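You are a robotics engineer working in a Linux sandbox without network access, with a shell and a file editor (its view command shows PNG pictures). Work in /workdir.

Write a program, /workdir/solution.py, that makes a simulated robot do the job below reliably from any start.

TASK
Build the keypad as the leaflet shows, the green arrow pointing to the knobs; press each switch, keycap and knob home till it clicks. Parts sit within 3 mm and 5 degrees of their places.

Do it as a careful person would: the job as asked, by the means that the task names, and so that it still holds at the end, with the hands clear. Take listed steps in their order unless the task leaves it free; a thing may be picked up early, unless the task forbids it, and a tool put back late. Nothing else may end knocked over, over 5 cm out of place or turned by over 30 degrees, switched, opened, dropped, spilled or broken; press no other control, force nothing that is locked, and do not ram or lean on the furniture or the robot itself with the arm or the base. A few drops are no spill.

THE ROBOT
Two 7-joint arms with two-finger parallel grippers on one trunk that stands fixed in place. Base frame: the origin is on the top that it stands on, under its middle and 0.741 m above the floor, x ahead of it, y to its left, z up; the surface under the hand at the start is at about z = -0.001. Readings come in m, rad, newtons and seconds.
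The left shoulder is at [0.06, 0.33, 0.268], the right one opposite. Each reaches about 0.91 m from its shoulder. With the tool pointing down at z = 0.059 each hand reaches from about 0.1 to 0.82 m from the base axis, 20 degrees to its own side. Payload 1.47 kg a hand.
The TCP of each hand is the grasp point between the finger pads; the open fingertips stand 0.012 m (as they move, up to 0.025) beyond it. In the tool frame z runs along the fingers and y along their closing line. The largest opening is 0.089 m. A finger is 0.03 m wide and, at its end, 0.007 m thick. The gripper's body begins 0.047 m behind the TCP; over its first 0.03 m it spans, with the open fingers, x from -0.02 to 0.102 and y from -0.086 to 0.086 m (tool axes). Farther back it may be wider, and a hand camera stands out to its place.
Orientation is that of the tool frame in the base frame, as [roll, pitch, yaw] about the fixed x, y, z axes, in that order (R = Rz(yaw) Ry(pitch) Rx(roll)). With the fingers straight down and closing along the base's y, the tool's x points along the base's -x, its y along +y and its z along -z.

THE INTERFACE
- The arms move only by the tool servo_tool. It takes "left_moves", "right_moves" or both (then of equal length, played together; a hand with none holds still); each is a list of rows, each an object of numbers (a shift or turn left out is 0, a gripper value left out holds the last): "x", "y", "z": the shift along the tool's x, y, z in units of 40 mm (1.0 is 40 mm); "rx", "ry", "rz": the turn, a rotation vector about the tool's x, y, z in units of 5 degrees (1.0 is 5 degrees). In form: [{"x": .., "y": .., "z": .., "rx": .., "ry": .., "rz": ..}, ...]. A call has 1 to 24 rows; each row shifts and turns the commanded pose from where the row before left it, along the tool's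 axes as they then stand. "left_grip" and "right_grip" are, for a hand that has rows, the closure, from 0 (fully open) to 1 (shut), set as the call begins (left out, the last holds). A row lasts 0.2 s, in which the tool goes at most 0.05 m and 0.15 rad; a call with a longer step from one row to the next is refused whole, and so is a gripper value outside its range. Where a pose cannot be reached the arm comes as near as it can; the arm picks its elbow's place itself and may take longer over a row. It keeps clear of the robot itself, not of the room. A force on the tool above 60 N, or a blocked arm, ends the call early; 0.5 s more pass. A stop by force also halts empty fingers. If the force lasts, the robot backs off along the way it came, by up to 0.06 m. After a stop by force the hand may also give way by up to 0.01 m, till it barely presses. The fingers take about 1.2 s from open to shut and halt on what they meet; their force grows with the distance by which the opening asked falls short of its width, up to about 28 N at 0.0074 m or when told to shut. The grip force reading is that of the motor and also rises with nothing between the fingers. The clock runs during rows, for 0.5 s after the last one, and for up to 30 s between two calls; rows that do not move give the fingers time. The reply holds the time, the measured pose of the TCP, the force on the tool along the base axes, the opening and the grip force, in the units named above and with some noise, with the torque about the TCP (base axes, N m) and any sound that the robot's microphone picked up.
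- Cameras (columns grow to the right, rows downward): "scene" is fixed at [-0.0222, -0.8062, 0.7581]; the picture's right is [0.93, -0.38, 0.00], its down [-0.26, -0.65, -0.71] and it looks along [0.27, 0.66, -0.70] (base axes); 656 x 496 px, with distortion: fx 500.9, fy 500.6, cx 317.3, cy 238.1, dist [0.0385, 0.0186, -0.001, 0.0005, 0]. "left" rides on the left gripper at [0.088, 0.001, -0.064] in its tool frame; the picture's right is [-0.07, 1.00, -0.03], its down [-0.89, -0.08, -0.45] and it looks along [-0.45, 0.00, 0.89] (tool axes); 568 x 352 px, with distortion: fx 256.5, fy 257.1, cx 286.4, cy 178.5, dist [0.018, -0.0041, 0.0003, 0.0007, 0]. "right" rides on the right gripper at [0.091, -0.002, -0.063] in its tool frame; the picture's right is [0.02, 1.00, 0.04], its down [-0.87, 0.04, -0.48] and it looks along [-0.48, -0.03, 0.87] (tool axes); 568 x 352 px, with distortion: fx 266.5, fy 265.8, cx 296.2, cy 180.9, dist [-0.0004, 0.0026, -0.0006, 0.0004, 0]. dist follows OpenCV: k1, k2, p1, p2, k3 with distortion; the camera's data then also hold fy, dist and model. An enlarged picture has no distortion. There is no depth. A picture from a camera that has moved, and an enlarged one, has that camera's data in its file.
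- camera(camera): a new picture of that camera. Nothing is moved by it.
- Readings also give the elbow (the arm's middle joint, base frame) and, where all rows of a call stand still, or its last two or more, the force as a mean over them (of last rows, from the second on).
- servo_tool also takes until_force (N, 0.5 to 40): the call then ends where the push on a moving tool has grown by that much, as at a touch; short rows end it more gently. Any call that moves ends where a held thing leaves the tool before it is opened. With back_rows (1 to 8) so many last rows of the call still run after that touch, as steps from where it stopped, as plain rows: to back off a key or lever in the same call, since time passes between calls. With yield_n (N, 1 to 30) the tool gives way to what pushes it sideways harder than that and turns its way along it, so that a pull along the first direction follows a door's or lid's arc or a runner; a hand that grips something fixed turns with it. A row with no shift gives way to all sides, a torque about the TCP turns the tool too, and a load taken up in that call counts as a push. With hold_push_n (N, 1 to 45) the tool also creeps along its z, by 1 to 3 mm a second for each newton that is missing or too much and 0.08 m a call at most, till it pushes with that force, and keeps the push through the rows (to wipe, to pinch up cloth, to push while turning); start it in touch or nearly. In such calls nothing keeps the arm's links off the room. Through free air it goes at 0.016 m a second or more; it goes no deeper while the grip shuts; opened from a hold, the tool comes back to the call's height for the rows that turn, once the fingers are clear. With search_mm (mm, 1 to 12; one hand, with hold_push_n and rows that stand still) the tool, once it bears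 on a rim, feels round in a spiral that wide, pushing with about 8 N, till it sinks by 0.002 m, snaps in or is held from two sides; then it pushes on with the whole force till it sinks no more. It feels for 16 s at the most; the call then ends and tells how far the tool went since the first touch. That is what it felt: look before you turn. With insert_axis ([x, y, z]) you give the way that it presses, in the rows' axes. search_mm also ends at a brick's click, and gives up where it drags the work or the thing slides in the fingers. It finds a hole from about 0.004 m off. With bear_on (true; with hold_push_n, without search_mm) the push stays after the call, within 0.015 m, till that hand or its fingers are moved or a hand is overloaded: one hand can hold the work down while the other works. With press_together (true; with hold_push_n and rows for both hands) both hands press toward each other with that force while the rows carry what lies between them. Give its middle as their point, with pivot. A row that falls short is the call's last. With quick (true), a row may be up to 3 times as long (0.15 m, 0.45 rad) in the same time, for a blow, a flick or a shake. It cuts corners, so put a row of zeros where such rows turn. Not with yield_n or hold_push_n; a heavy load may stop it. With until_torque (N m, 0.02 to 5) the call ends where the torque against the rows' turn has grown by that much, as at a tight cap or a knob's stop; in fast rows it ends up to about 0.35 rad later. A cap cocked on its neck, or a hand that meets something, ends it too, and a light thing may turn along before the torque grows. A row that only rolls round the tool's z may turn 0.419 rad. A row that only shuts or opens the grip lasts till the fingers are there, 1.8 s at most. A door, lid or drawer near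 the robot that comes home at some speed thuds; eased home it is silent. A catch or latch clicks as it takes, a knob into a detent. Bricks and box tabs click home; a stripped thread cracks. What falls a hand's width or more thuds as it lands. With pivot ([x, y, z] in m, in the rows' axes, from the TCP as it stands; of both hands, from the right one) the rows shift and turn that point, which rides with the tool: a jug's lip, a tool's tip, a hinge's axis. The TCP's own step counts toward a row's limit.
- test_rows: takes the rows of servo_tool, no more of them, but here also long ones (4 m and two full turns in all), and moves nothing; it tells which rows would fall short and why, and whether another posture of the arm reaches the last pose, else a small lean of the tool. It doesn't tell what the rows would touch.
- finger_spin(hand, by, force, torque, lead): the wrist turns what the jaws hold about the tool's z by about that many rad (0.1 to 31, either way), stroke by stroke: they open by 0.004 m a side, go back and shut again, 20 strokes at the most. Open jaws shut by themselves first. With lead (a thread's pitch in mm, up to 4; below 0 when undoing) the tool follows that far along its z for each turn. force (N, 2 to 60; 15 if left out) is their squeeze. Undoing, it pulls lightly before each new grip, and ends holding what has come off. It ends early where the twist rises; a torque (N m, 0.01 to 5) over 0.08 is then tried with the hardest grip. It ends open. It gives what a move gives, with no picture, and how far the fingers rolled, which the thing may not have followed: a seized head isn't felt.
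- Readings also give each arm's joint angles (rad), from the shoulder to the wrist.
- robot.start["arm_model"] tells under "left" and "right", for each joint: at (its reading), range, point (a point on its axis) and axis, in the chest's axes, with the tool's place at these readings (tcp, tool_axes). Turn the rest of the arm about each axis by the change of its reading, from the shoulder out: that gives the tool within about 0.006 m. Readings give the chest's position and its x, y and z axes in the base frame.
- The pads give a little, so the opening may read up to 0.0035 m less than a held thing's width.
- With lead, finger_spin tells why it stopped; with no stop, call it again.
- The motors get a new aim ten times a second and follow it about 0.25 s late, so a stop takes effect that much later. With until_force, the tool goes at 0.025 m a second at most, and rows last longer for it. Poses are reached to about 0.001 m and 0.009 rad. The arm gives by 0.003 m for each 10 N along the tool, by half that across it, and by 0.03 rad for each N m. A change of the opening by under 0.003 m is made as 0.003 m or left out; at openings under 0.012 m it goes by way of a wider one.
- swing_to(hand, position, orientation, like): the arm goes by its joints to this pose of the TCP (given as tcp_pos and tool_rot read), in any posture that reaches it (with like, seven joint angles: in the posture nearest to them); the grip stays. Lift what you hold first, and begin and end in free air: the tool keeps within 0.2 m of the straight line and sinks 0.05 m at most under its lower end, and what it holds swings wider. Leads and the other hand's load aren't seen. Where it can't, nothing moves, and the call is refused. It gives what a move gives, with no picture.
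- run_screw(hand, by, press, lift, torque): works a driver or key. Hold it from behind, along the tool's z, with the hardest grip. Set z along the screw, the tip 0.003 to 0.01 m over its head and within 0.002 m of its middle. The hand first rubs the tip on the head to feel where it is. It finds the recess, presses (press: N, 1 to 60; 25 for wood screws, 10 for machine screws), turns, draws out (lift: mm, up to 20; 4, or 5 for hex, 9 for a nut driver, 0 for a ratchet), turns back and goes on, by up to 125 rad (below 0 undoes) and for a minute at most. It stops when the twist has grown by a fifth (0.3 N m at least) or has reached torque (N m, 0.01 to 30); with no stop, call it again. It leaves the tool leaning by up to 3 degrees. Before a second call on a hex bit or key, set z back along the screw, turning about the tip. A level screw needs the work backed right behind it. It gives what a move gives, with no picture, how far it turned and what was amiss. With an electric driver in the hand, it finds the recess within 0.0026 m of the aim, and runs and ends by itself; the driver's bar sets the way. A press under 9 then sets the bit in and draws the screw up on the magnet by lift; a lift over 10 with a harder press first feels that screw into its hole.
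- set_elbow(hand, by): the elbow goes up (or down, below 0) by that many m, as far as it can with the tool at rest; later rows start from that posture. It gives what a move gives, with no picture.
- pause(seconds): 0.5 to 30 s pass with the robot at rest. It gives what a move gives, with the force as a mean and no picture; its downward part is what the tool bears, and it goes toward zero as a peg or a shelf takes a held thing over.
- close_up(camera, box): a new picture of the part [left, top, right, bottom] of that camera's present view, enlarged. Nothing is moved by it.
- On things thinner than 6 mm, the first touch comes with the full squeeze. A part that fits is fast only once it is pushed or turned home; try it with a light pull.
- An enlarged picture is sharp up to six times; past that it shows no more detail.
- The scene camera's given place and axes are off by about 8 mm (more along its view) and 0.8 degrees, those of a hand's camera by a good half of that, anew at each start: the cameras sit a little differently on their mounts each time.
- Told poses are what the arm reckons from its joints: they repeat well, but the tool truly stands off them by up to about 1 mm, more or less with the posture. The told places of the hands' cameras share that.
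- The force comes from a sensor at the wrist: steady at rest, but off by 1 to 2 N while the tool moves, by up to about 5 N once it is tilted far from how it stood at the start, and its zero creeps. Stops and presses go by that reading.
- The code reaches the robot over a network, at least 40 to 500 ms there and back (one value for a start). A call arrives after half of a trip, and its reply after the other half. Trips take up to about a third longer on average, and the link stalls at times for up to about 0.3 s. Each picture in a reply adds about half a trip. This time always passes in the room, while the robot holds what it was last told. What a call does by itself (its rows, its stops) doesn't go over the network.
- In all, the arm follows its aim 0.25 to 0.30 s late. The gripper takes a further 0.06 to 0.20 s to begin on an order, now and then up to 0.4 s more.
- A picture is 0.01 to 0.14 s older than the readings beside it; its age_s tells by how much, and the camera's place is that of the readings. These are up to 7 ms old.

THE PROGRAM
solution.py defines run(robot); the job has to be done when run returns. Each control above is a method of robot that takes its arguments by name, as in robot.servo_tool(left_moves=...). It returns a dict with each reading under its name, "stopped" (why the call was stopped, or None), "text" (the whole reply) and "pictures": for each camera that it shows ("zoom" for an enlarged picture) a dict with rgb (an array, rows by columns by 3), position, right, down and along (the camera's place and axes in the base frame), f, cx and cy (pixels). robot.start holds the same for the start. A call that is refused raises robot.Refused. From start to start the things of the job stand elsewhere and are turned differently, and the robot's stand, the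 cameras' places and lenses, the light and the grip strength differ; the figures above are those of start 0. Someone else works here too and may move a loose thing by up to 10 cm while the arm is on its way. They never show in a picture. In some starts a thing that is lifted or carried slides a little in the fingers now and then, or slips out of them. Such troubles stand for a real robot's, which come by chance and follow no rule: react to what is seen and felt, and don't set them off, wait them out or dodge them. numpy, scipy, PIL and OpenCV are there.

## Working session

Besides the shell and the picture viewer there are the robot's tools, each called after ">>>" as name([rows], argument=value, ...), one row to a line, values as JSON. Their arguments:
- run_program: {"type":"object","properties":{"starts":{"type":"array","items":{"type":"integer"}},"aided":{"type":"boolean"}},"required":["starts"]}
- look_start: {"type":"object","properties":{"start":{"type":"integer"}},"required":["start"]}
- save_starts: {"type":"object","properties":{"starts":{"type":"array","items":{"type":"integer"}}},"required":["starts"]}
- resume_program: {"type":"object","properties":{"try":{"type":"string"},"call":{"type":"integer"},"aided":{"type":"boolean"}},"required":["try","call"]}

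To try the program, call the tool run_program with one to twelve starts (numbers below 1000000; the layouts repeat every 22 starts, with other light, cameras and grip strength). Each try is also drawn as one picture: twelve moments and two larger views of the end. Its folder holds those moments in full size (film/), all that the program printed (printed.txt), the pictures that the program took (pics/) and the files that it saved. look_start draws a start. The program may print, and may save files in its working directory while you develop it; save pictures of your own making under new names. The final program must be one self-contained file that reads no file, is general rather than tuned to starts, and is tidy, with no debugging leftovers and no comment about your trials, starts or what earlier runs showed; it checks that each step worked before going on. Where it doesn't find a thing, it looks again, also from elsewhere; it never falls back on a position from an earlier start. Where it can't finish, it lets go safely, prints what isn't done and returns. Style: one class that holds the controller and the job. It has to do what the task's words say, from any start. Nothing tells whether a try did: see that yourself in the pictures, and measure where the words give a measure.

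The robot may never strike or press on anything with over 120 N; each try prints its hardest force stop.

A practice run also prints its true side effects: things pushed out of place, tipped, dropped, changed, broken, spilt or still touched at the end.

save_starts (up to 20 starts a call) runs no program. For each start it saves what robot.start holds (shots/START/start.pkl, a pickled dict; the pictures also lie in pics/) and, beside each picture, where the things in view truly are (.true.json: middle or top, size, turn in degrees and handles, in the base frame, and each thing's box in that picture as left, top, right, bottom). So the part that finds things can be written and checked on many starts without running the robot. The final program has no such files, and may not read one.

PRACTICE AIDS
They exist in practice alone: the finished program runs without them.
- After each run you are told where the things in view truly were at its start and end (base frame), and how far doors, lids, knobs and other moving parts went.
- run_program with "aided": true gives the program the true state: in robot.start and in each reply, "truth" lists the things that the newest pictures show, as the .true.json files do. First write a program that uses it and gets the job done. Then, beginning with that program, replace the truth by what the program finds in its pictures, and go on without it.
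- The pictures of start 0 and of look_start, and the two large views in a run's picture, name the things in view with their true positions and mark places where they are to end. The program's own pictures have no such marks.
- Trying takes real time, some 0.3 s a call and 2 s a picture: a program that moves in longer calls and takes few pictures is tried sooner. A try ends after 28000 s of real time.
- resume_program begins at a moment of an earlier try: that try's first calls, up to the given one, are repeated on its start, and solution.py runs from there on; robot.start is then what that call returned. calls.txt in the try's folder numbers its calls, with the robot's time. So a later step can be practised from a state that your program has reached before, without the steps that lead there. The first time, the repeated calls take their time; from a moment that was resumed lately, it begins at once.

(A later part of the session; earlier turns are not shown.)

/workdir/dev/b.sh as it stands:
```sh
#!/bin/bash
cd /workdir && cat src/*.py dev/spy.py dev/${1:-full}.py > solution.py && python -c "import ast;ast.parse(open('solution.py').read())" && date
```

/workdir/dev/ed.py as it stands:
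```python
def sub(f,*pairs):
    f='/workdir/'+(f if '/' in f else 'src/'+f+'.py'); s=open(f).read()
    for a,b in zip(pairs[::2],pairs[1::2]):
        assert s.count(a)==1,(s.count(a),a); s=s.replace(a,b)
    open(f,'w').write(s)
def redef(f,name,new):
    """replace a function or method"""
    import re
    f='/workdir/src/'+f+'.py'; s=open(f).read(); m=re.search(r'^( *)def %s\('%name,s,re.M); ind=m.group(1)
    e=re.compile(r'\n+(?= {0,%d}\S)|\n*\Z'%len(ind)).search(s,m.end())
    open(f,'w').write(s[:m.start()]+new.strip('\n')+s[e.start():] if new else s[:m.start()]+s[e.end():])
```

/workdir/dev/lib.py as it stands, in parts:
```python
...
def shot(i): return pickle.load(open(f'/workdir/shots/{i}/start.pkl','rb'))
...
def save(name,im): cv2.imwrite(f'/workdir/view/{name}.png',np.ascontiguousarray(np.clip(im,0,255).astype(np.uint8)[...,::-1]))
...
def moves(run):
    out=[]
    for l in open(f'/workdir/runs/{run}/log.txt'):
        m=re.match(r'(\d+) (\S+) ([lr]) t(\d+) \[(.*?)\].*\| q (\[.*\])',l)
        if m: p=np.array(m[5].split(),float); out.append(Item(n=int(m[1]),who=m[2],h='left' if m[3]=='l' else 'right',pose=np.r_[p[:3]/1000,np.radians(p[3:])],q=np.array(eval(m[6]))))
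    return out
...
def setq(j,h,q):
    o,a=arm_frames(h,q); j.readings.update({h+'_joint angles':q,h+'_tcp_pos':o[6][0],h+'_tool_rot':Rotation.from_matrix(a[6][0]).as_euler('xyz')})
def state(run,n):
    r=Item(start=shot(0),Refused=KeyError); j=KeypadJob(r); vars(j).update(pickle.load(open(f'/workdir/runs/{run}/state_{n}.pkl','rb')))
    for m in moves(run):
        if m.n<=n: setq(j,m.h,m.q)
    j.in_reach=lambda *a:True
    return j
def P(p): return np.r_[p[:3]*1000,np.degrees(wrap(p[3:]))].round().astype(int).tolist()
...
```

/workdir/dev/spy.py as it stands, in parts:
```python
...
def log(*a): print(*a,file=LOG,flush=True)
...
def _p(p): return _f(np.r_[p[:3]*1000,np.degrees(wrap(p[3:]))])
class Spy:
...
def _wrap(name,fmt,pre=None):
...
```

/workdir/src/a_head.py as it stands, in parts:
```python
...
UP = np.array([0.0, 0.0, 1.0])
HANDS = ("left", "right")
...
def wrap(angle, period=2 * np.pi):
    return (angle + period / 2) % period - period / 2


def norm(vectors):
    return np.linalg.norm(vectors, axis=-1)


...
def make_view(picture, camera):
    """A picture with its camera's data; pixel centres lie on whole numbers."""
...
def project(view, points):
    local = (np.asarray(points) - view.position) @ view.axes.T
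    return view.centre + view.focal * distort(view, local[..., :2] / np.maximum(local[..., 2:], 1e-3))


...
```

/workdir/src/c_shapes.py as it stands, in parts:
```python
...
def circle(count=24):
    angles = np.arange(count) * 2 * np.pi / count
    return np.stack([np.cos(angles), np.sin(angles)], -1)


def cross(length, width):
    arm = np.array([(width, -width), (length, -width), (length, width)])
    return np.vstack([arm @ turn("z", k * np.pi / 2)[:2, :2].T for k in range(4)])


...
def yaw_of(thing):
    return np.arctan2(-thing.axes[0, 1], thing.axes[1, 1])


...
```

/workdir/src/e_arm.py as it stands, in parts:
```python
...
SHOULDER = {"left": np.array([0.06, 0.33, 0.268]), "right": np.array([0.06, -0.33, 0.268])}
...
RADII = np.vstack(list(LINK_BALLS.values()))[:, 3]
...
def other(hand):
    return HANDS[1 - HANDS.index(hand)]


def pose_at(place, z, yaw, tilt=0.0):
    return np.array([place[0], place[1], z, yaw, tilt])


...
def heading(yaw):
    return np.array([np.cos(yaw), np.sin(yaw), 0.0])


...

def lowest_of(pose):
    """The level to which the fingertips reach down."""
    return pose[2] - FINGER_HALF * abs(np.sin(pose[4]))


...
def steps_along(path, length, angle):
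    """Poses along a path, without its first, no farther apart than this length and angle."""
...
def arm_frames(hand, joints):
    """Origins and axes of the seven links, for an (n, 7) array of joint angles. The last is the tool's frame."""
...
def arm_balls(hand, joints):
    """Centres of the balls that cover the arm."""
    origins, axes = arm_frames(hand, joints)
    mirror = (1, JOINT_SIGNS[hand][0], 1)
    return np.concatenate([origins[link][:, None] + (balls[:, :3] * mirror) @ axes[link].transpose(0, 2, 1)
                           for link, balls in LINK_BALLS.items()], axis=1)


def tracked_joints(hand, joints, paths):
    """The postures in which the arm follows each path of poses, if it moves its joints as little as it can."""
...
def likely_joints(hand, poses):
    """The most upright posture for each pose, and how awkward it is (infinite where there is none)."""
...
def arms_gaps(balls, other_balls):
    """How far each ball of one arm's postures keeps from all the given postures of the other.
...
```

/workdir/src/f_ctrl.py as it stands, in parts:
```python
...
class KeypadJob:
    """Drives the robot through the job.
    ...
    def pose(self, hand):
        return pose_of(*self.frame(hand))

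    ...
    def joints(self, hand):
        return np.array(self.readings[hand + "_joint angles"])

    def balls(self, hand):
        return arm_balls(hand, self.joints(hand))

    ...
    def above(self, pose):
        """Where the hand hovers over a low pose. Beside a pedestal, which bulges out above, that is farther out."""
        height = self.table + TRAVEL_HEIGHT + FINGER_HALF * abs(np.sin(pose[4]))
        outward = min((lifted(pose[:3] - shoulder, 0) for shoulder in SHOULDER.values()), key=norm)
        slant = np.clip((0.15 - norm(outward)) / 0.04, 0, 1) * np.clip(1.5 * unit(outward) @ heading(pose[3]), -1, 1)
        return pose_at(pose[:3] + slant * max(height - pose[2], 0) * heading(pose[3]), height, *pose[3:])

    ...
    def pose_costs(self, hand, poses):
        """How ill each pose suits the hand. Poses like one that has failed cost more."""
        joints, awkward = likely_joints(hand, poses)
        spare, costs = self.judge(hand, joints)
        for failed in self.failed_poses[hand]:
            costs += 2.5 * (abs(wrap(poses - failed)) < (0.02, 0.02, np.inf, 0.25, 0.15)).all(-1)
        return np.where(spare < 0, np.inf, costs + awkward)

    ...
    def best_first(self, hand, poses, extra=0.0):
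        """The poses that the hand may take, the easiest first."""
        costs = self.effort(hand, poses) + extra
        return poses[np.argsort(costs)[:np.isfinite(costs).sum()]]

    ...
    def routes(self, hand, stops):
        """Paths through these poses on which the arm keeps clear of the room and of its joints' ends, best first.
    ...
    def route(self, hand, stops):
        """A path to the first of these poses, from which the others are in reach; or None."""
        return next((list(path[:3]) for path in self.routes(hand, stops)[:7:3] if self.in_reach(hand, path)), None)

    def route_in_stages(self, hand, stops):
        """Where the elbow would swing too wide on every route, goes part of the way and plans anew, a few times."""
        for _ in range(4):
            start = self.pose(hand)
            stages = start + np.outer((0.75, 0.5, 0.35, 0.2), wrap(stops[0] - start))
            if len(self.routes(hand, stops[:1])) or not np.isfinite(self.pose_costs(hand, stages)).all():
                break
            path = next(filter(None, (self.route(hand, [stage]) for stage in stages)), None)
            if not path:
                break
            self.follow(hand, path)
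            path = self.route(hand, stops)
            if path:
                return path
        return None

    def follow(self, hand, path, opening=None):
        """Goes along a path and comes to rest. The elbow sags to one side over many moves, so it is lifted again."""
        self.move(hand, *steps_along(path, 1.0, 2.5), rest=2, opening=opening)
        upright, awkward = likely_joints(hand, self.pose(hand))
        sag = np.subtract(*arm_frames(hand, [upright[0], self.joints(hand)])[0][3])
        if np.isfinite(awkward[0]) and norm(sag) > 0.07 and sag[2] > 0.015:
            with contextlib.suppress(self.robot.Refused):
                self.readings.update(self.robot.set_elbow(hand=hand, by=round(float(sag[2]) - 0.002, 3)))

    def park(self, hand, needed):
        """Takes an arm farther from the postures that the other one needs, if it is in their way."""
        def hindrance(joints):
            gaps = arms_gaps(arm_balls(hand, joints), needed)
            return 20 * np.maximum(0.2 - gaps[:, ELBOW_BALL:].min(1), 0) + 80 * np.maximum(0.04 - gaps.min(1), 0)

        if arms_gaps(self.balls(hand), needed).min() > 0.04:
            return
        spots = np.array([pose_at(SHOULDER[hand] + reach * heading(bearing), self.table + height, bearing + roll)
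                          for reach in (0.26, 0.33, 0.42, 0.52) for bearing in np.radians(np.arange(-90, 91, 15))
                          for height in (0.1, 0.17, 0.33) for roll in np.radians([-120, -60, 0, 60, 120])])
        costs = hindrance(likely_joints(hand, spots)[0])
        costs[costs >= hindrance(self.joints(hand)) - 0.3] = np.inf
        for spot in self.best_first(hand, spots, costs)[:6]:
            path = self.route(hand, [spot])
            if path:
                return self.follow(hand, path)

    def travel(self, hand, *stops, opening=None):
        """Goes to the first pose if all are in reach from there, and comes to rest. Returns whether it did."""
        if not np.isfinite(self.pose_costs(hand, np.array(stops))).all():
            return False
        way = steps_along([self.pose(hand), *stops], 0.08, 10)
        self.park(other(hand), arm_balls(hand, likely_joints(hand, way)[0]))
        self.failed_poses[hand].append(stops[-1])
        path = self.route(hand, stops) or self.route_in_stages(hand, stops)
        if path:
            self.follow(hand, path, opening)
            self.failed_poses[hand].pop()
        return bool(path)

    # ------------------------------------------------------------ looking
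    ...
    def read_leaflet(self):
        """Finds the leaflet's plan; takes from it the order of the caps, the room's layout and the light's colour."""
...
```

```bash
cd /workdir && cat > /tmp/a.py <<'E'
exec(open('/workdir/dev/lib.py').read())
for goal in ([.1406,.3712,.0055,.54,-.523],[.287,.39,.195,.36,0],[.223,.4999,.1948,.13,0]):
    j=state('026_start315',271); h='left'
    goal=np.array(goal); stops=[j.above(goal),goal] if goal[2]<.1 else [goal]
    t=time.time(); r=[j.routes(h,stops) for _ in range(20)]; print([len(x) for x in r],time.time()-t,[P(x[0][1]) for x in r if len(x)][:4])
E
python /tmp/a.py; cat > dev/t_fail.py <<'E'
# collects the travels that the planner refused
exec(open('/workdir/dev/lib.py').read())
out=[]
for f in sorted(glob.glob('runs/02[346]*/log.txt')):
    run=f.split('/')[1]; n=0; prev=''; S=sorted(int(x.split('_')[-1][:-4]) for x in glob.glob(f'runs/{run}/state_*.pkl')); k=0
    for l in open(f):
        m=re.match(r'(\d+) ',l)
        if m: n=int(m[1])
        m=re.match(r'  # travel FAILED (\w+) (.*)',l)
        if m and ' test ' not in prev and k<6:
            p=np.array(m[2].split(),float); out.append((run,n,max([s for s in S if s<=n] or S[:1]),m[1],np.r_[p[:3]/1000,np.radians(p[3:])])); k+=1
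        prev=l
def load(run,n,s):
    j=state(run,s); st=shot(int(run.split('start')[1])%22)
    for h in HANDS: setq(j,h,np.array(st[h+'_joint angles']))
    for m in moves(run):
        if m.n<=n: setq(j,m.h,m.q)
    return j
if __name__=='__main__':
  C=Counter()
  for run,n,s,h,g in out:
    j=load(run,n,s); stops=[j.above(g),g] if g[2]<.055 else [g]
    if not np.isfinite(j.pose_costs(h,np.array(stops))).all(): C['pose']+=1; continue
    q=likely_joints(h,np.array(stops))[0]
    if arms_gaps(arm_balls(h,q),j.balls(other(h))).min()<0: C['other arm']+=1; continue
    c=sum(len(j.routes(h,stops))>0 for _ in range(6)); c1=sum(len(j.routes(h,stops[:1]))>0 for _ in range(3))
    C['luck' if c else 'descent' if c1 and len(stops)>1 else 'none']+=1
    if not c and not c1: print(run,n,h,P(j.pose(h)),P(g),j.joints(h).round(1),q[0].round(1))
  print(C)
E
python dev/t_fail.py
```

```text
[0, 0, 0, 0, 0, 0, 0, 0, 0, 0, 0, 0, 0, 0, 0, 0, 0, 0, 0, 0] 2.3910071849823 []
[0, 0, 0, 0, 0, 0, 0, 0, 0, 0, 0, 0, 0, 0, 0, 0, 0, 0, 0, 0] 2.0139341354370117 []
[0, 0, 0, 0, 0, 0, 0, 0, 0, 0, 0, 0, 0, 0, 0, 0, 0, 0, 0, 0] 1.9083998203277588 []
023_start27 440 left [248, 34, 191, 8, 0] [57, 22, 192, -85, 0] [ 0.4 -0.5  0.5  2.5  0.2  1.1  0.9] [ 1.6 -0.6 -0.   2.6 -0.   1.1  0.1]
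023_start46 11 left [243, 514, 324, 165, 0] [190, 53, 70, 146, 0] [-0.8 -0.7  0.   2.3  0.   1.6  2.1] [ 1.1 -0.3  0.   2.8  0.   0.7 -2.6]
024_start110 6 right [480, -460, 319, -180, 0] [80, -95, 120, -133, 0] [-1.2 -0.2  0.8  1.8  0.1  1.4  2.7] [ 1.5 -0.8  0.   2.9 -0.   1.  -2.5]
024_start111 35 right [244, -514, 325, -165, 0] [243, 193, 66, -138, 0] [-0.8 -0.7  0.   2.3  0.   1.6  2.1] [ 1.2  0.4 -0.   1.9  0.   0.8 -2.6]
024_start25 61 right [285, -460, 161, -150, 0] [147, -2, 74, -131, 0] [-0.5 -0.7 -0.   2.8 -0.   1.1  2.1] [ 1.3 -0.2 -0.   2.7  0.   0.7 -2.7]
024_start30 30 left [244, 514, 324, 165, 0] [346, -34, 72, 158, 0] [-0.8 -0.7  0.   2.3  0.   1.6  2.1] [ 0.9  0.2 -0.   2.2  0.   0.7 -2.6]
024_start48 177 right [128, -582, 95, 165, 0] [100, 168, 3, -180, 0] [-1.3 -0.6 -0.   2.9 -0.   0.8  2.1] [ 1.5  0.3 -0.   2.1 -0.   0.8 -1.7]
026_start308 14 right [243, -514, 325, -165, 0] [69, -88, 120, -130, 0] [-0.9 -0.7  0.1  2.3  0.1  1.6  2. ] [ 1.5 -0.8 -0.   2.9 -0.   1.  -2.5]
026_start308 277 left [27, -155, 70, 108, 0] [469, 214, 8, 115, 0] [ 1.2  0.3  0.5  2.2 -0.2  0.7 -2.6] [ 0.3  0.1 -0.   2.4  0.   0.7  2.3]
026_start309 10 left [191, 556, 165, 180, 0] [256, 153, 70, 161, 0] [-0.7 -0.8 -0.3  2.8 -0.2  1.1  2.3] [ 0.7 -0.5 -0.   2.9 -0.   0.7 -2.7]
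026_start309 72 left [233, 296, 119, -62, 0] [212, 256, 185, 178, 0] [ 0.4 -1.2 -0.3  3.1 -0.3  1.3 -0.7] [ 0.5 -1.2  0.   2.9  0.   1.5 -2.7]
026_start315 131 left [281, -134, 194, 27, 0] [278, 385, 195, 85, 0] [ 1.1  0.2  0.1  1.9 -0.   1.1  1.6] [-0.2 -0.9  0.   2.8  0.   1.3  1.2]
026_start315 247 left [511, 70, 325, -30, 0] [219, 375, 10, 45, -25] [ 0.9  0.2 -0.5  1.5  0.1  1.5 -0.1] [-0.2 -0.5 -0.3  2.9  0.   1.1  0.3]
026_start315 271 left [357, 32, 324, 15, 0] [141, 371, 6, 31, -30] [ 1.  -0.2 -0.2  1.9 -0.   1.4  1.1] [-0.5 -0.3 -0.   2.8  0.   1.2  0. ]
026_start318 32 left [242, 514, 325, 165, 0] [308, -46, 74, 154, 0] [-0.8 -0.7  0.   2.3  0.   1.6  2.1] [ 1.   0.1  0.   2.3 -0.   0.7 -2.6]
Counter({'other arm': 45, 'none': 15, 'luck': 9, 'pose': 3, 'descent': 1})
```

```bash
cd /workdir && cat > /tmp/e.py <<'E'
exec(open('/workdir/dev/ed.py').read())
redef('f_ctrl','route_in_stages','''
    def go_halfway(self, hand, goal):
        """If no route leads to a free pose, goes to a posture that lies about halfway. Returns whether it did."""
        ends = likely_joints(hand, np.array([self.pose(hand), goal]))[0]
        if arms_gaps(arm_balls(hand, ends[1]), self.balls(other(hand))).min() < 0 or len(self.routes(hand, [goal])):
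            return False
        spots = waiting_poses(hand, self.table)
        shares = cdist(likely_joints(hand, spots)[0], ends).max(1) / (norm(ends[1] - ends[0]) + 0.01)
        return self.go_to_any(hand, self.best_first(hand, spots, np.where(shares < 0.95, 5 * shares, np.inf))[:12])
''')
sub('f_ctrl','''        spots = np.array([pose_at(SHOULDER[hand] + reach * heading(bearing), self.table + height, bearing + roll)
                          for reach in (0.26, 0.33, 0.42, 0.52) for bearing in np.radians(np.arange(-90, 91, 15))
                          for height in (0.1, 0.17, 0.33) for roll in np.radians([-120, -60, 0, 60, 120])])
''','''        spots = waiting_poses(hand, self.table)
''','''        for spot in self.best_first(hand, spots, costs)[:6]:
            path = self.route(hand, [spot])
            if path:
                return self.follow(hand, path)
''','''        self.go_to_any(hand, self.best_first(hand, spots, costs)[:6])
''','''    def park(self''','''    def go_to_any(self, hand, poses):
        """Goes to the first of these poses to which a route leads. Returns whether it did."""
        path = next(filter(None, (self.route(hand, [pose]) for pose in poses)), None)
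        if path:
            self.follow(hand, path)
        return bool(path)

    def park(self''',
'''        path = self.route(hand, stops) or self.route_in_stages(hand, stops)
        if path:
            self.follow(hand, path, opening)
            self.failed_poses[hand].pop()
        return bool(path)
''','''        for _ in range(4):
            path = self.route(hand, stops)
            if path:
                self.follow(hand, path, opening)
                self.failed_poses[hand].pop()
                return True
            if not self.go_halfway(hand, stops[0]):
                break
        return False
''')
s=open('/workdir/src/f_ctrl.py').read()
i=s.index('    def go_halfway'); k=s.index('    def follow'); blk=s[i:k]; s=s[:i]+s[k:]
s=s.replace('    def park(',blk+'    def park('); open('/workdir/src/f_ctrl.py','w').write(s)
sub('e_arm','''def lowest_of(''','''def waiting_poses(hand, table):
    """Poses in free air all round a shoulder."""
    return np.array([pose_at(SHOULDER[hand] + reach * heading(bearing), table + height, bearing + roll)
                     for reach in (0.26, 0.33, 0.42, 0.52) for bearing in np.radians(np.arange(-90, 91, 15))
                     for height in (0.1, 0.17, 0.33) for roll in np.radians([-120, -60, 0, 60, 120])])


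def lowest_of(''')
E
python /tmp/e.py; cat > /tmp/a.py <<'E'
__name__='x'; exec(open('/workdir/dev/t_fail.py').read())
for run,n,s,h,g in out:
    j=load(run,n,s); stops=[j.above(g),g] if g[2]<.055 else [g]; L=[]
    def move(h,*path,**k):
        s=j.pose(h); s[3]=path[0][3]-wrap(path[0][3]-s[3]); S=steps_along([s,*path],.045,.14); setq(j,h,tracked_joints(h,j.joints(h),S[None])[0,-1]); L.append((h[0],P(j.pose(h))))
    def elbow(hand,by): setq(j,hand,likely_joints(hand,j.pose(hand))[0][0]); return {}
    j.move=move; j.robot.set_elbow=elbow
    ok=j.travel(h,*stops)
    if sum(l[0]==h[0] for l in L)>ok or run=='026_start315': print(run,n,ok,L)
E
python /tmp/a.py
```

```text
023_start27 440 False [('l', [145, 11, 162, -15, 0])]
023_start37 279 False [('l', [293, 563, 93, -75, 0]), ('r', [60, 90, 93, 30, 0]), ('r', [60, 90, 93, -30, 0])]
023_start46 11 True [('l', [244, 146, 168, -45, 0]), ('l', [190, 53, 70, 146, 0])]
024_start110 6 True [('r', [311, -263, 329, 15, 0]), ('r', [80, -95, 120, -133, 0])]
024_start111 35 True [('r', [357, -33, 161, 45, 0]), ('r', [243, 193, 66, -138, 0])]
024_start25 61 True [('r', [225, -44, 98, 60, 0]), ('r', [147, -2, 73, -131, 0])]
024_start30 30 True [('l', [424, 120, 167, -30, 0]), ('l', [346, -34, 72, 158, 0])]
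024_start48 177 True [('r', [466, -439, 94, -15, 0]), ('r', [100, 168, 66, -180, 0])]
026_start308 14 True [('r', [285, -200, 169, 30, 0]), ('r', [69, -88, 120, -130, 0])]
026_start308 277 True [('l', [60, -90, 99, -90, 0]), ('l', [469, 214, 71, 115, 0])]
026_start309 10 True [('l', [285, 200, 91, -30, 0]), ('l', [256, 153, 70, 161, 0])]
026_start309 72 True [('l', [311, 263, 161, -135, 0]), ('l', [212, 256, 185, 178, 0])]
026_start315 35 False []
026_start315 35 False []
026_start315 105 False []
026_start315 131 False [('l', [293, 97, 165, 15, 0]), ('l', [390, 330, 95, 60, 0]), ('l', [379, 415, 95, 75, 0])]
026_start315 247 False [('l', [424, 120, 165, -30, 0]), ('l', [379, 245, 95, -15, 0])]
026_start315 271 False [('l', [424, 120, 165, -30, 0]), ('l', [379, 245, 95, -15, 0])]
026_start318 32 True [('l', [424, 120, 168, -30, 0]), ('l', [308, -46, 74, 154, 0])]
```

```bash
cd /workdir && cat > /tmp/a.py <<'E'
exec(open('/workdir/dev/lib.py').read())
for run in ('026_start315','024_start29'):
    j=state(run,271); h='left'; n,o=j.walls; print(j.leaflet.origin,np.degrees(yaw_of(j.leaflet)),(o-n@SHOULDER['left'])[6:])
    goal=np.array([.1406,.3712,j.table+.0107,.54,-.523]); stops=[j.above(goal),goal]
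    W=waiting_poses(h,j.table); c=j.pose_costs(h,W); W=W[np.isfinite(c)]; Q=likely_joints(h,W)[0]; g=likely_joints(h,stops[0])[0]
    ok=[]
    for k in np.argsort(norm(Q-g))[:40]:
        setq(j,h,Q[k]); ok.append((P(W[k])[:4],len(j.routes(h,stops)),len(j.routes(h,stops[:1]))))
    print(ok[:24])
    # closest approach of the real arm to the assumed walls in this try
    print(min(((o-arm_balls(m.h,m.q)@n.T).min(2)-RADII).min() for m in moves(run)))
# table's corner from the scene picture
v=make_view(shot(7)['pictures']['scene'],'scene'); im=v.rgb.copy(); j=state('024_start29',271); n,o=j.walls
for k in (6,7,8):
    pts=n[k]*o[k]+np.outer(np.linspace(-.6,.8,80),np.cross(UP,n[k])); 
    for u in project(v,pts): cv2.circle(im,tuple(u.astype(int).tolist()),1,(255,0,0),-1)
save('a',im*1.4)
E
python /tmp/a.py
```

```text
[ 0.444 -0.069  0.   ] -76.85924505043944 [0.281 0.225 0.183]
[([346, 495, 165, 30], 43, 36), ([379, 415, 165, 15], 42, 34), ([285, 460, 165, 30], 40, 41), ([311, 397, 165, 15], 44, 42), ([285, 460, 95, 30], 43, 39), ([346, 495, 95, 30], 35, 33), ([244, 514, 165, 45], 38, 39), ([311, 397, 95, 15], 43, 45), ([379, 415, 95, 15], 39, 39), ([244, 514, 95, 45], 37, 33), ([390, 330, 165, 0], 38, 44), ([320, 330, 165, 0], 37, 45), ([320, 330, 95, 0], 46, 42), ([390, 330, 95, 0], 37, 35), ([346, 495, 325, 30], 39, 39), ([285, 460, 325, 30], 46, 42), ([379, 415, 325, 15], 47, 46), ([311, 397, 325, 15], 45, 44), ([244, 514, 325, 45], 41, 32), ([379, 245, 165, -15], 28, 35), ([390, 330, 325, 0], 33, 42), ([320, 330, 325, 0], 35, 32), ([379, 245, 95, -15], 36, 37), ([379, 245, 325, -15], 23, 21)]
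0.0031563131114753437
[ 0.424 -0.067  0.   ] -76.4601304667549 [0.281 0.229 0.19 ]
[([285, 460, 165, 30], 37, 39), ([311, 397, 165, 15], 44, 41), ([285, 460, 95, 30], 38, 35), ([244, 514, 165, 45], 40, 38), ([311, 397, 95, 15], 44, 40), ([244, 514, 95, 45], 32, 30), ([390, 330, 165, 0], 42, 37), ([320, 330, 165, 0], 39, 43), ([320, 330, 95, 0], 39, 42), ([390, 330, 95, 0], 37, 38), ([285, 460, 325, 30], 44, 39), ([311, 397, 325, 15], 41, 49), ([244, 514, 325, 45], 37, 37), ([379, 245, 165, -15], 35, 29), ([390, 330, 325, 0], 31, 36), ([320, 330, 325, 0], 37, 38), ([311, 263, 95, -15], 28, 34), ([379, 245, 95, -15], 40, 40), ([379, 245, 325, -15], 29, 24), ([346, 165, 165, -30], 19, 25), ([346, 495, 165, 90], 30, 31), ([379, 415, 165, 75], 39, 39), ([285, 460, 165, 90], 38, 39), ([346, 495, 165, -30], 46, 34)]
0.008974446469335089
```

View /workdir/view/a.png

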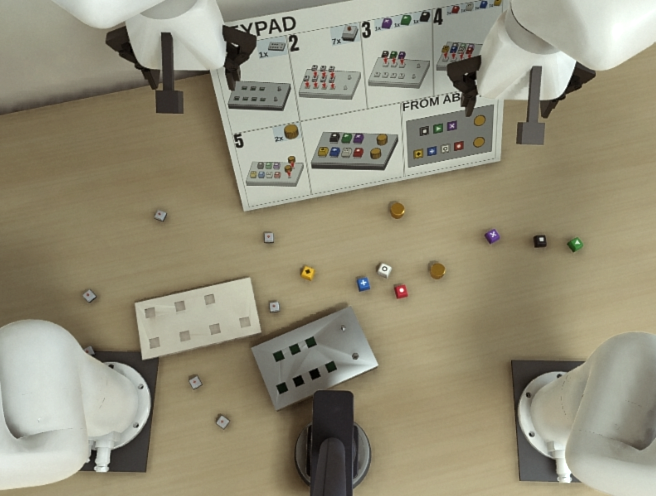

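```bash
cd /workdir && cat > /tmp/a.py <<'E'
__name__='x'; exec(open('/workdir/dev/t_fail.py').read())
for run,n,s,h,g in out:
    if (run,n) not in [('026_start315',131),('026_start315',247),('026_start315',271),('023_start27',440),('023_start37',279)]: continue
    j=load(run,n,s); stops=[j.above(g),g] if g[2]<.055 else [g]; print(run,n,P(g),likely_joints(h,stops[0])[0].round(1))
    def move(h,*path,**k):
        s=j.pose(h); s[3]=path[0][3]-wrap(path[0][3]-s[3]); S=steps_along([s,*path],.045,.14); setq(j,h,tracked_joints(h,j.joints(h),S[None])[0,-1]); print('  ',h[0],P(j.pose(h)),j.joints(h).round(2),(np.subtract(*arm_frames(h,[likely_joints(h,j.pose(h))[0][0],j.joints(h)])[0][3])*1000).round())
    def elbow(hand,by): print('   elbow'); setq(j,hand,likely_joints(hand,j.pose(hand))[0][0]); return {}
    j.move=move; j.robot.set_elbow=elbow
    print(j.travel(h,*stops))
E
python /tmp/a.py; grep -h "REFUSED" runs/02*/log.txt | cut -d' ' -f2- | cut -c1-150 | sort | uniq -c
```

```text
023_start27 440 [46, 4, 192, -53, 0] [[ 1.6 -0.5  0.   2.5  0.   1.1  0.7]]
False
023_start27 440 [57, 22, 192, -85, 0] [[ 1.6 -0.6 -0.   2.6 -0.   1.1  0.1]]
   l [145, 11, 162, -15, 0] [ 0.64 -0.53  0.62  2.57  0.35  1.05  0.75] [89. 30. 14.]
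False
023_start37 279 [69, 243, 6, -90, -20] [[ 2.5  0.3 -0.9  2.4  0.7  0.3  2.6]]
   l [293, 563, 93, -75, 0] [-0.35 -0.33 -0.45  2.69 -0.2   0.76 -1.94] [ 29. -30.   3.]
   r [60, 90, 93, 30, 0] [ 1.22  0.    0.35  2.39 -0.    0.76  1.05] [-0. -0.  0.]
   r [60, 90, 93, -30, 0] [ 1.26  0.    0.31  2.39 -0.    0.76  2.09] [-0.  0. -0.]
False
026_start315 131 [278, 385, 195, 85, 0] [[-0.2 -0.9  0.   2.8  0.   1.3  1.2]]
   l [293, 97, 165, 15, 0] [ 0.85 -0.44 -0.06  2.58 -0.03  1.    1.07] [-6. -6.  0.]
   l [390, 330, 95, 60, 0] [ 0.43 -0.33 -0.44  2.69 -0.2   0.77  1.2 ] [ -0. -41.   3.]
   l [379, 415, 95, 75, 0] [ 0.27 -0.35 -0.55  2.68 -0.26  0.77  1.24] [ 13. -51.   5.]
False
026_start315 247 [219, 375, 10, 45, -25] [[-0.2 -0.5 -0.3  2.9  0.   1.1  0.3]]
   l [424, 120, 165, -30, 0] [ 0.97 -0.13 -0.44  2.29 -0.07  0.97  0.05] [ -8. -14.   0.]
   l [379, 245, 95, -15, 0] [ 0.76 -0.34 -0.52  2.68 -0.24  0.77  0.18] [-13. -48.   4.]
False
026_start315 271 [141, 371, 6, 31, -30] [[-0.5 -0.3 -0.   2.8  0.   1.2  0. ]]
   l [424, 120, 165, -30, 0] [ 0.95 -0.13 -0.42  2.29 -0.06  0.97  0.05] [ -8. -13.   0.]
   l [379, 245, 95, -15, 0] [ 0.77 -0.34 -0.52  2.68 -0.24  0.77  0.19] [-14. -48.   4.]
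False
    622 REFUSED servo_tool row 1 steps farther than a row can; nothing moved
```

```bash
cd /workdir && grep -l REFUSED runs/02*/log.txt; grep -l set_elbow dev/*.py; cat > /tmp/a.py <<'E'
exec(open('/workdir/dev/lib.py').read())
rows=[]
for f in sorted(glob.glob('runs/0[12]*/log.txt')):
    for l in open(f):
        m=re.match(r'(\d+) \S+ ([lr]) t\d+ \[(.*?)\].*ELBOW (\S+) (\[.*?\]) (\[.*?\]).*\| q (\[.*\])',l)
        if m:
            h='left' if m[2]=='l' else 'right'; p=np.array(m[3].split(),float); p=np.r_[p[:3]/1000,np.radians(p[3:])]; up=arm_frames(h,likely_joints(h,p)[0])[0][3][0]
            a,b=np.array(eval(m[5])),np.array(eval(m[6])); rows.append((int(f[5:8]),float(m[4])*1000,(b-a)[2]*1000,norm(up-a)*1000,norm(up-b)*1000))
r=np.array(rows)
for k in sorted(set(r[:,0])): x=r[r[:,0]==k]; print(k,len(x),np.percentile(x[:,1:],[10,50,90],axis=0).T.round().tolist())
E
python /tmp/a.py
```

```text
runs/021_start8/log.txt
dev/spy.py
dev/t_sim.py
18.0 40 [[40.0, 54.0, 144.0], [33.0, 47.0, 140.0], [148.0, 189.0, 281.0], [42.0, 52.0, 86.0]]
20.0 22 [[15.0, 43.0, 299.0], [10.0, 39.0, 258.0], [101.0, 178.0, 418.0], [52.0, 67.0, 184.0]]
21.0 234 [[16.0, 47.0, 133.0], [9.0, 34.0, 121.0], [95.0, 165.0, 273.0], [22.0, 67.0, 178.0]]
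23.0 31 [[16.0, 27.0, 62.0], [10.0, 22.0, 57.0], [109.0, 142.0, 217.0], [57.0, 66.0, 77.0]]
24.0 29 [[14.0, 26.0, 72.0], [9.0, 20.0, 66.0], [97.0, 132.0, 238.0], [55.0, 65.0, 77.0]]
25.0 34 [[14.0, 24.0, 53.0], [9.0, 19.0, 49.0], [97.0, 133.0, 198.0], [56.0, 67.0, 77.0]]
26.0 35 [[15.0, 20.0, 95.0], [9.0, 15.0, 91.0], [96.0, 127.0, 236.0], [55.0, 66.0, 74.0]]
```

```bash
cd /workdir && for r in $(ls runs | awk -F_ '!s[$1]++'); do echo $r $(grep -h "robot.set_elbow\|r.set_elbow" runs/$r/solution.py | tr -s ' ' | cut -c1-140); done | awk 'NF>1'; grep -h "set_elbow" runs/0[01]*/calls.txt | cut -c1-200 | head -8; grep -h "ELBOW" runs/018_start108/log.txt | cut -c1-250 | head -5; grep -h -B2 "limit at 60\|blocked" runs/018_start108/log.txt | cut -c1-250 | head
```

```text
018_start100 self.readings.update(self.robot.set_elbow(hand=hand, by=round(float(sag), 3)))
020_start108 self.readings.update(self.robot.set_elbow(hand=hand, by=round(float(sag[2]) - 0.002, 3)))
021_start1 self.readings.update(self.robot.set_elbow(hand=hand, by=round(float(sag[2]) - 0.002, 3)))
022_start1 self.readings.update(self.robot.set_elbow(hand=hand, by=round(float(sag[2]) - 0.002, 3)))
023_start108 self.readings.update(self.robot.set_elbow(hand=hand, by=round(float(sag[2]) - 0.002, 3)))
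024_start110 self.readings.update(self.robot.set_elbow(hand=hand, by=round(float(sag[2]) - 0.002, 3)))
025_start110 self.readings.update(self.robot.set_elbow(hand=hand, by=round(float(sag[2]) - 0.002, 3)))
026_start308 self.readings.update(self.robot.set_elbow(hand=hand, by=round(float(sag[2]) - 0.002, 3)))
91 124.1 s set_elbow
223 317.1 s set_elbow
233 325.1 s set_elbow
248 345.9 s set_elbow
284 405.6 s set_elbow
330 466.7 s set_elbow
369 532.0 s set_elbow
373 542.9 s set_elbow
4 pic read_leaflet/look_around 
5 read_leaflet/look_around l t7 [401.0 290.0 299.4 179.7 0.1] F -0.2 -0.2 0.1 g88.8 | q [0.73, -0.531, -0.469, 2.197, -0.232, 1.429, -2.796]
7 read_leaflet/look_around r t10 [456.2 -72.9 205.6 -179.9 -0.1] F 0.0 -0.3 -0.2 g88.8 the right forearm leant on something, up to 123 N stopped in row 1 (right hand): the arm was blocked (forearm on something outside); the commanded pose is now the grep: runs/003_start5/solution.py: No such file or directory
```

```bash
cd /workdir && cat > /tmp/e.py <<'E'
exec(open('/workdir/dev/ed.py').read())
redef('f_ctrl','go_halfway','''
    def go_halfway(self, hand, goal):
        """If no route leads to a free pose, goes about halfway and sets the arm upright. Returns whether it did."""
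        ends = np.vstack([self.joints(hand), likely_joints(hand, goal)[0]])
        if arms_gaps(arm_balls(hand, ends[1]), self.balls(other(hand))).min() < 0 or len(self.routes(hand, [goal])):
            return False
        spots = waiting_poses(hand, self.table)
        shares = cdist(likely_joints(hand, spots)[0], ends).max(1) / (norm(ends[1] - ends[0]) + 0.01)
        if not self.go_to_any(hand, self.best_first(hand, spots, 5 * shares)[:12]):
            return False
        self.readings.update(self.robot.swing_to(
            hand=hand, position=self.readings[hand + "_tcp_pos"], orientation=self.readings[hand + "_tool_rot"],
            like=likely_joints(hand, self.pose(hand))[0][0].tolist()))
        return True
''')
E
python /tmp/e.py; cat > dev/roam.py <<'E'
# roams among hover poses to practise the travel planner
def run(robot):
    r=Spy(robot); j=r.job=KeypadJob(r); j.read_leaflet(); rng=np.random.default_rng(1)
    def go(h,*p):
        try: log('GOAL',h,_p(p[0]),j.travel(h,*p,opening=0.0))
        except (RuntimeError,r.Refused) as e: log('ERR',e)
    D=lambda *a:np.r_[np.array(a[:3])/1000,np.radians(a[3:])]
    if norm(j.leaflet.origin[:2]-(.434,-.068))<.03:
        go('right',D(320,-329,96,0,0)); go('left',D(357,32,324,15,0)); go('left',j.above(D(140.6,371,5.5,31,-30)))
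    for k in range(40):
        h=HANDS[rng.integers(2)]; ps=rng.uniform((0,-.5,.07,-3.14,0),(.55,.5,.2,3.14,0),(60,5)); ps=ps[j.pose_costs(h,ps)<2.5]
        go(h,ps[np.argmax(norm(likely_joints(h,ps)[0]-j.joints(h)))])
E
cat >> dev/spy.py <<'E'
_wrap('go_halfway',lambda o,j,h,g:o and 'HALFWAY %s off %.2f'%(h,abs(j.joints(h)-likely_joints(h,j.pose(h))[0][0]).max()))
E
dev/b.sh roam
```

```text
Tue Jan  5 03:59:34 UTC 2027
```

>>> run_program(starts=[315,108,27,309], aided=true)

```text
start 315: the program ran to its end; ended at 553 s after 229 calls; force stops 0; side effects: none; picture: runs/027_start315/film.png
truly, at the start (base frame, m): keypad case middle [0.136, 0.03, 0.013], turned -65.0 degrees; key switch middle [0.041, 0.16, 0.003], turned -33.0 degrees; black keycap middle [0.332, -0.323, 0.002], turned 3.0 degrees; key switch middle [0.096, 0.205, 0.003], turned 32.0 degrees; green keycap middle [0.328, -0.379, 0.002], turned 122.0 degrees; key switch middle [0.214, 0.094, 0.003], turned -80.0 degrees; purple keycap middle [0.339, -0.247, 0.002], turned 119.0 degrees; key switch middle [0.138, 0.369, 0.003], turned 121.0 degrees; yellow keycap middle [0.271, 0.045, 0.002], turned 69.0 degrees; key switch middle [0.328, 0.109, 0.003], turned -87.0 degrees; blue keycap middle [0.254, -0.042, 0.002], turned -165.0 degrees; key switch middle [0.363, 0.287, 0.003], turned 71.0 degrees; white keycap middle [0.278, -0.075, 0.002], turned 65.0 degrees; key switch middle [0.226, 0.381, 0.003], turned -45.0 degrees; red keycap middle [0.244, -0.101, 0.002], turned -76.0 degrees; brass knob middle [0.277, -0.158, 0.003], turned -17.0 degrees
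truly, at the end (base frame, m): keypad case middle [0.136, 0.03, 0.013], turned -65.0 degrees; key switch middle [0.041, 0.16, 0.003], turned -33.0 degrees; black keycap middle [0.332, -0.323, 0.002], turned 3.0 degrees; key switch middle [0.096, 0.205, 0.003], turned 32.0 degrees; green keycap middle [0.328, -0.379, 0.002], turned 122.0 degrees; key switch middle [0.214, 0.094, 0.003], turned -80.0 degrees; purple keycap middle [0.339, -0.247, 0.002], turned 119.0 degrees; key switch middle [0.138, 0.369, 0.003], turned 121.0 degrees; yellow keycap middle [0.271, 0.045, 0.002], turned 69.0 degrees; key switch middle [0.328, 0.109, 0.003], turned -87.0 degrees; blue keycap middle [0.254, -0.042, 0.002], turned -165.0 degrees; key switch middle [0.363, 0.287, 0.003], turned 71.0 degrees; white keycap middle [0.278, -0.075, 0.002], turned 65.0 degrees; key switch middle [0.226, 0.381, 0.003], turned -45.0 degrees; red keycap middle [0.244, -0.101, 0.002], turned -76.0 degrees; brass knob middle [0.277, -0.158, 0.003], turned -17.0 degrees

start 108: the program ran to its end; ended at 628 s after 247 calls; force stops 0; side effects: none; picture: runs/027_start108/film.png
truly, at the start (base frame, m): keypad case middle [0.509, 0.046, 0.01], turned -162.0 degrees; key switch middle [0.638, -0.075, 0.001], turned -10.0 degrees; black keycap middle [0.218, -0.116, -0.001], turned -53.0 degrees; key switch middle [0.711, 0.23, 0.001], turned -34.0 degrees; green keycap middle [0.377, 0.062, -0.001], turned -143.0 degrees; key switch middle [0.609, -0.029, 0.001], turned -133.0 degrees; purple keycap middle [0.172, 0.211, -0.001], turned 38.0 degrees; key switch middle [0.47, 0.145, 0.001], turned 52.0 degrees; yellow keycap middle [0.112, 0.038, -0.001], turned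 -26.0 degrees; key switch middle [0.574, -0.046, 0.001], turned -32.0 degrees; blue keycap middle [0.644, 0.002, -0.001], turned 86.0 degrees; key switch middle [0.702, -0.054, 0.001], turned 176.0 degrees; white keycap middle [0.523, 0.171, -0.001], turned -102.0 degrees; key switch middle [0.73, 0.314, 0.001], turned 31.0 degrees; red keycap middle [0.253, -0.209, -0.001], turned -94.0 degrees; brass knob middle [0.181, 0.056, 0.001], turned -14.0 degrees
truly, at the end (base frame, m): keypad case middle [0.509, 0.046, 0.01], turned -162.0 degrees; key switch middle [0.638, -0.075, 0.001], turned -10.0 degrees; black keycap middle [0.218, -0.116, -0.001], turned -53.0 degrees; key switch middle [0.711, 0.23, 0.001], turned -34.0 degrees; green keycap middle [0.377, 0.062, -0.001], turned -143.0 degrees; key switch middle [0.609, -0.029, 0.001], turned -133.0 degrees; purple keycap middle [0.172, 0.211, -0.001], turned 38.0 degrees; key switch middle [0.47, 0.145, 0.001], turned 52.0 degrees; yellow keycap middle [0.112, 0.038, -0.001], turned -26.0 degrees; key switch middle [0.574, -0.046, 0.001], turned -32.0 degrees; blue keycap middle [0.644, 0.002, -0.001], turned 86.0 degrees; key switch middle [0.702, -0.054, 0.001], turned 176.0 degrees; white keycap middle [0.523, 0.171, -0.001], turned -102.0 degrees; key switch middle [0.73, 0.314, 0.001], turned 31.0 degrees; red keycap middle [0.253, -0.209, -0.001], turned -94.0 degrees; brass knob middle [0.181, 0.056, 0.001], turned -14.0 degrees

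start 27: the program ran to its end; ended at 617 s after 238 calls; force stops 0; side effects: none; picture: runs/027_start27/film.png
truly, at the start (base frame, m): keypad case middle [0.232, -0.102, 0.01], turned 3.0 degrees; key switch middle [0.251, 0.227, 0.0], turned -168.0 degrees; purple keycap middle [0.387, -0.062, -0.001], turned -57.0 degrees; key switch middle [0.392, -0.105, 0.0], turned 50.0 degrees; green keycap middle [0.232, -0.231, -0.001], turned 165.0 degrees; key switch middle [0.124, 0.006, 0.0], turned -178.0 degrees; black keycap middle [0.357, -0.467, -0.001], turned -48.0 degrees; key switch middle [0.401, -0.218, 0.0], turned 77.0 degrees; yellow keycap middle [0.294, -0.193, -0.001], turned 121.0 degrees; key switch middle [0.251, 0.28, 0.0], turned -32.0 degrees; white keycap middle [0.34, -0.197, -0.001], turned 44.0 degrees; key switch middle [0.104, 0.072, 0.0], turned 151.0 degrees; red keycap middle [0.388, -0.014, -0.001], turned -52.0 degrees; key switch middle [0.138, 0.251, 0.0], turned 170.0 degrees; blue keycap middle [0.447, -0.369, -0.001], turned 43.0 degrees; brass knob middle [0.337, 0.036, 0.0], turned 157.0 degrees
truly, at the end (base frame, m): keypad case middle [0.232, -0.102, 0.01], turned 3.0 degrees; key switch middle [0.251, 0.227, 0.0], turned -168.0 degrees; purple keycap middle [0.387, -0.062, -0.001], turned -57.0 degrees; key switch middle [0.392, -0.105, 0.0], turned 50.0 degrees; green keycap middle [0.232, -0.231, -0.001], turned 165.0 degrees; key switch middle [0.124, 0.006, 0.0], turned -178.0 degrees; black keycap middle [0.357, -0.467, -0.001], turned -48.0 degrees; key switch middle [0.401, -0.218, 0.0], turned 77.0 degrees; yellow keycap middle [0.294, -0.193, -0.001], turned 121.0 degrees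; key switch middle [0.251, 0.28, 0.0], turned -32.0 degrees; white keycap middle [0.34, -0.197, -0.001], turned 44.0 degrees; key switch middle [0.104, 0.072, 0.0], turned 151.0 degrees; red keycap middle [0.388, -0.014, -0.001], turned -52.0 degrees; key switch middle [0.138, 0.251, 0.0], turned 170.0 degrees; blue keycap middle [0.447, -0.369, -0.001], turned 43.0 degrees; brass knob middle [0.337, 0.036, 0.0], turned 157.0 degrees

start 309: the program ran to its end; ended at 656 s after 268 calls; force stops 0; side effects: none; picture: runs/027_start309/film.png
truly, at the start (base frame, m): keypad case middle [0.219, 0.15, 0.009], turned -104.0 degrees; key switch middle [0.335, 0.132, -0.001], turned -3.0 degrees; purple keycap middle [0.37, -0.002, -0.002], turned -34.0 degrees; key switch middle [0.433, 0.214, -0.001], turned 137.0 degrees; green keycap middle [0.205, 0.022, -0.002], turned -2.0 degrees; key switch middle [0.499, 0.332, -0.001], turned -55.0 degrees; black keycap middle [0.396, -0.194, -0.002], turned -4.0 degrees; key switch middle [0.253, 0.337, -0.001], turned -89.0 degrees; yellow keycap middle [0.295, -0.002, -0.002], turned 130.0 degrees; key switch middle [0.307, 0.235, -0.001], turned 10.0 degrees; white keycap middle [0.529, -0.193, -0.002], turned 174.0 degrees; key switch middle [0.39, 0.219, -0.001], turned -112.0 degrees; red keycap middle [0.375, -0.123, -0.002], turned 175.0 degrees; key switch middle [0.36, 0.052, -0.001], turned -78.0 degrees; blue keycap middle [0.174, -0.185, -0.002], turned 142.0 degrees; brass knob middle [0.27, -0.107, -0.001], turned -160.0 degrees
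truly, at the end (base frame, m): keypad case middle [0.219, 0.15, 0.009], turned -104.0 degrees; key switch middle [0.335, 0.132, -0.001], turned -3.0 degrees; purple keycap middle [0.37, -0.002, -0.002], turned -34.0 degrees; key switch middle [0.433, 0.214, -0.001], turned 137.0 degrees; green keycap middle [0.205, 0.022, -0.002], turned -2.0 degrees; key switch middle [0.499, 0.332, -0.001], turned -55.0 degrees; black keycap middle [0.396, -0.194, -0.002], turned -4.0 degrees; key switch middle [0.253, 0.337, -0.001], turned -89.0 degrees; yellow keycap middle [0.295, -0.002, -0.002], turned 130.0 degrees; key switch middle [0.307, 0.235, -0.001], turned 10.0 degrees; white keycap middle [0.529, -0.193, -0.002], turned 174.0 degrees; key switch middle [0.39, 0.219, -0.001], turned -112.0 degrees; red keycap middle [0.375, -0.123, -0.002], turned 175.0 degrees; key switch middle [0.36, 0.052, -0.001], turned -78.0 degrees; blue keycap middle [0.174, -0.185, -0.002], turned 142.0 degrees; brass knob middle [0.27, -0.107, -0.001], turned -160.0 degrees
```

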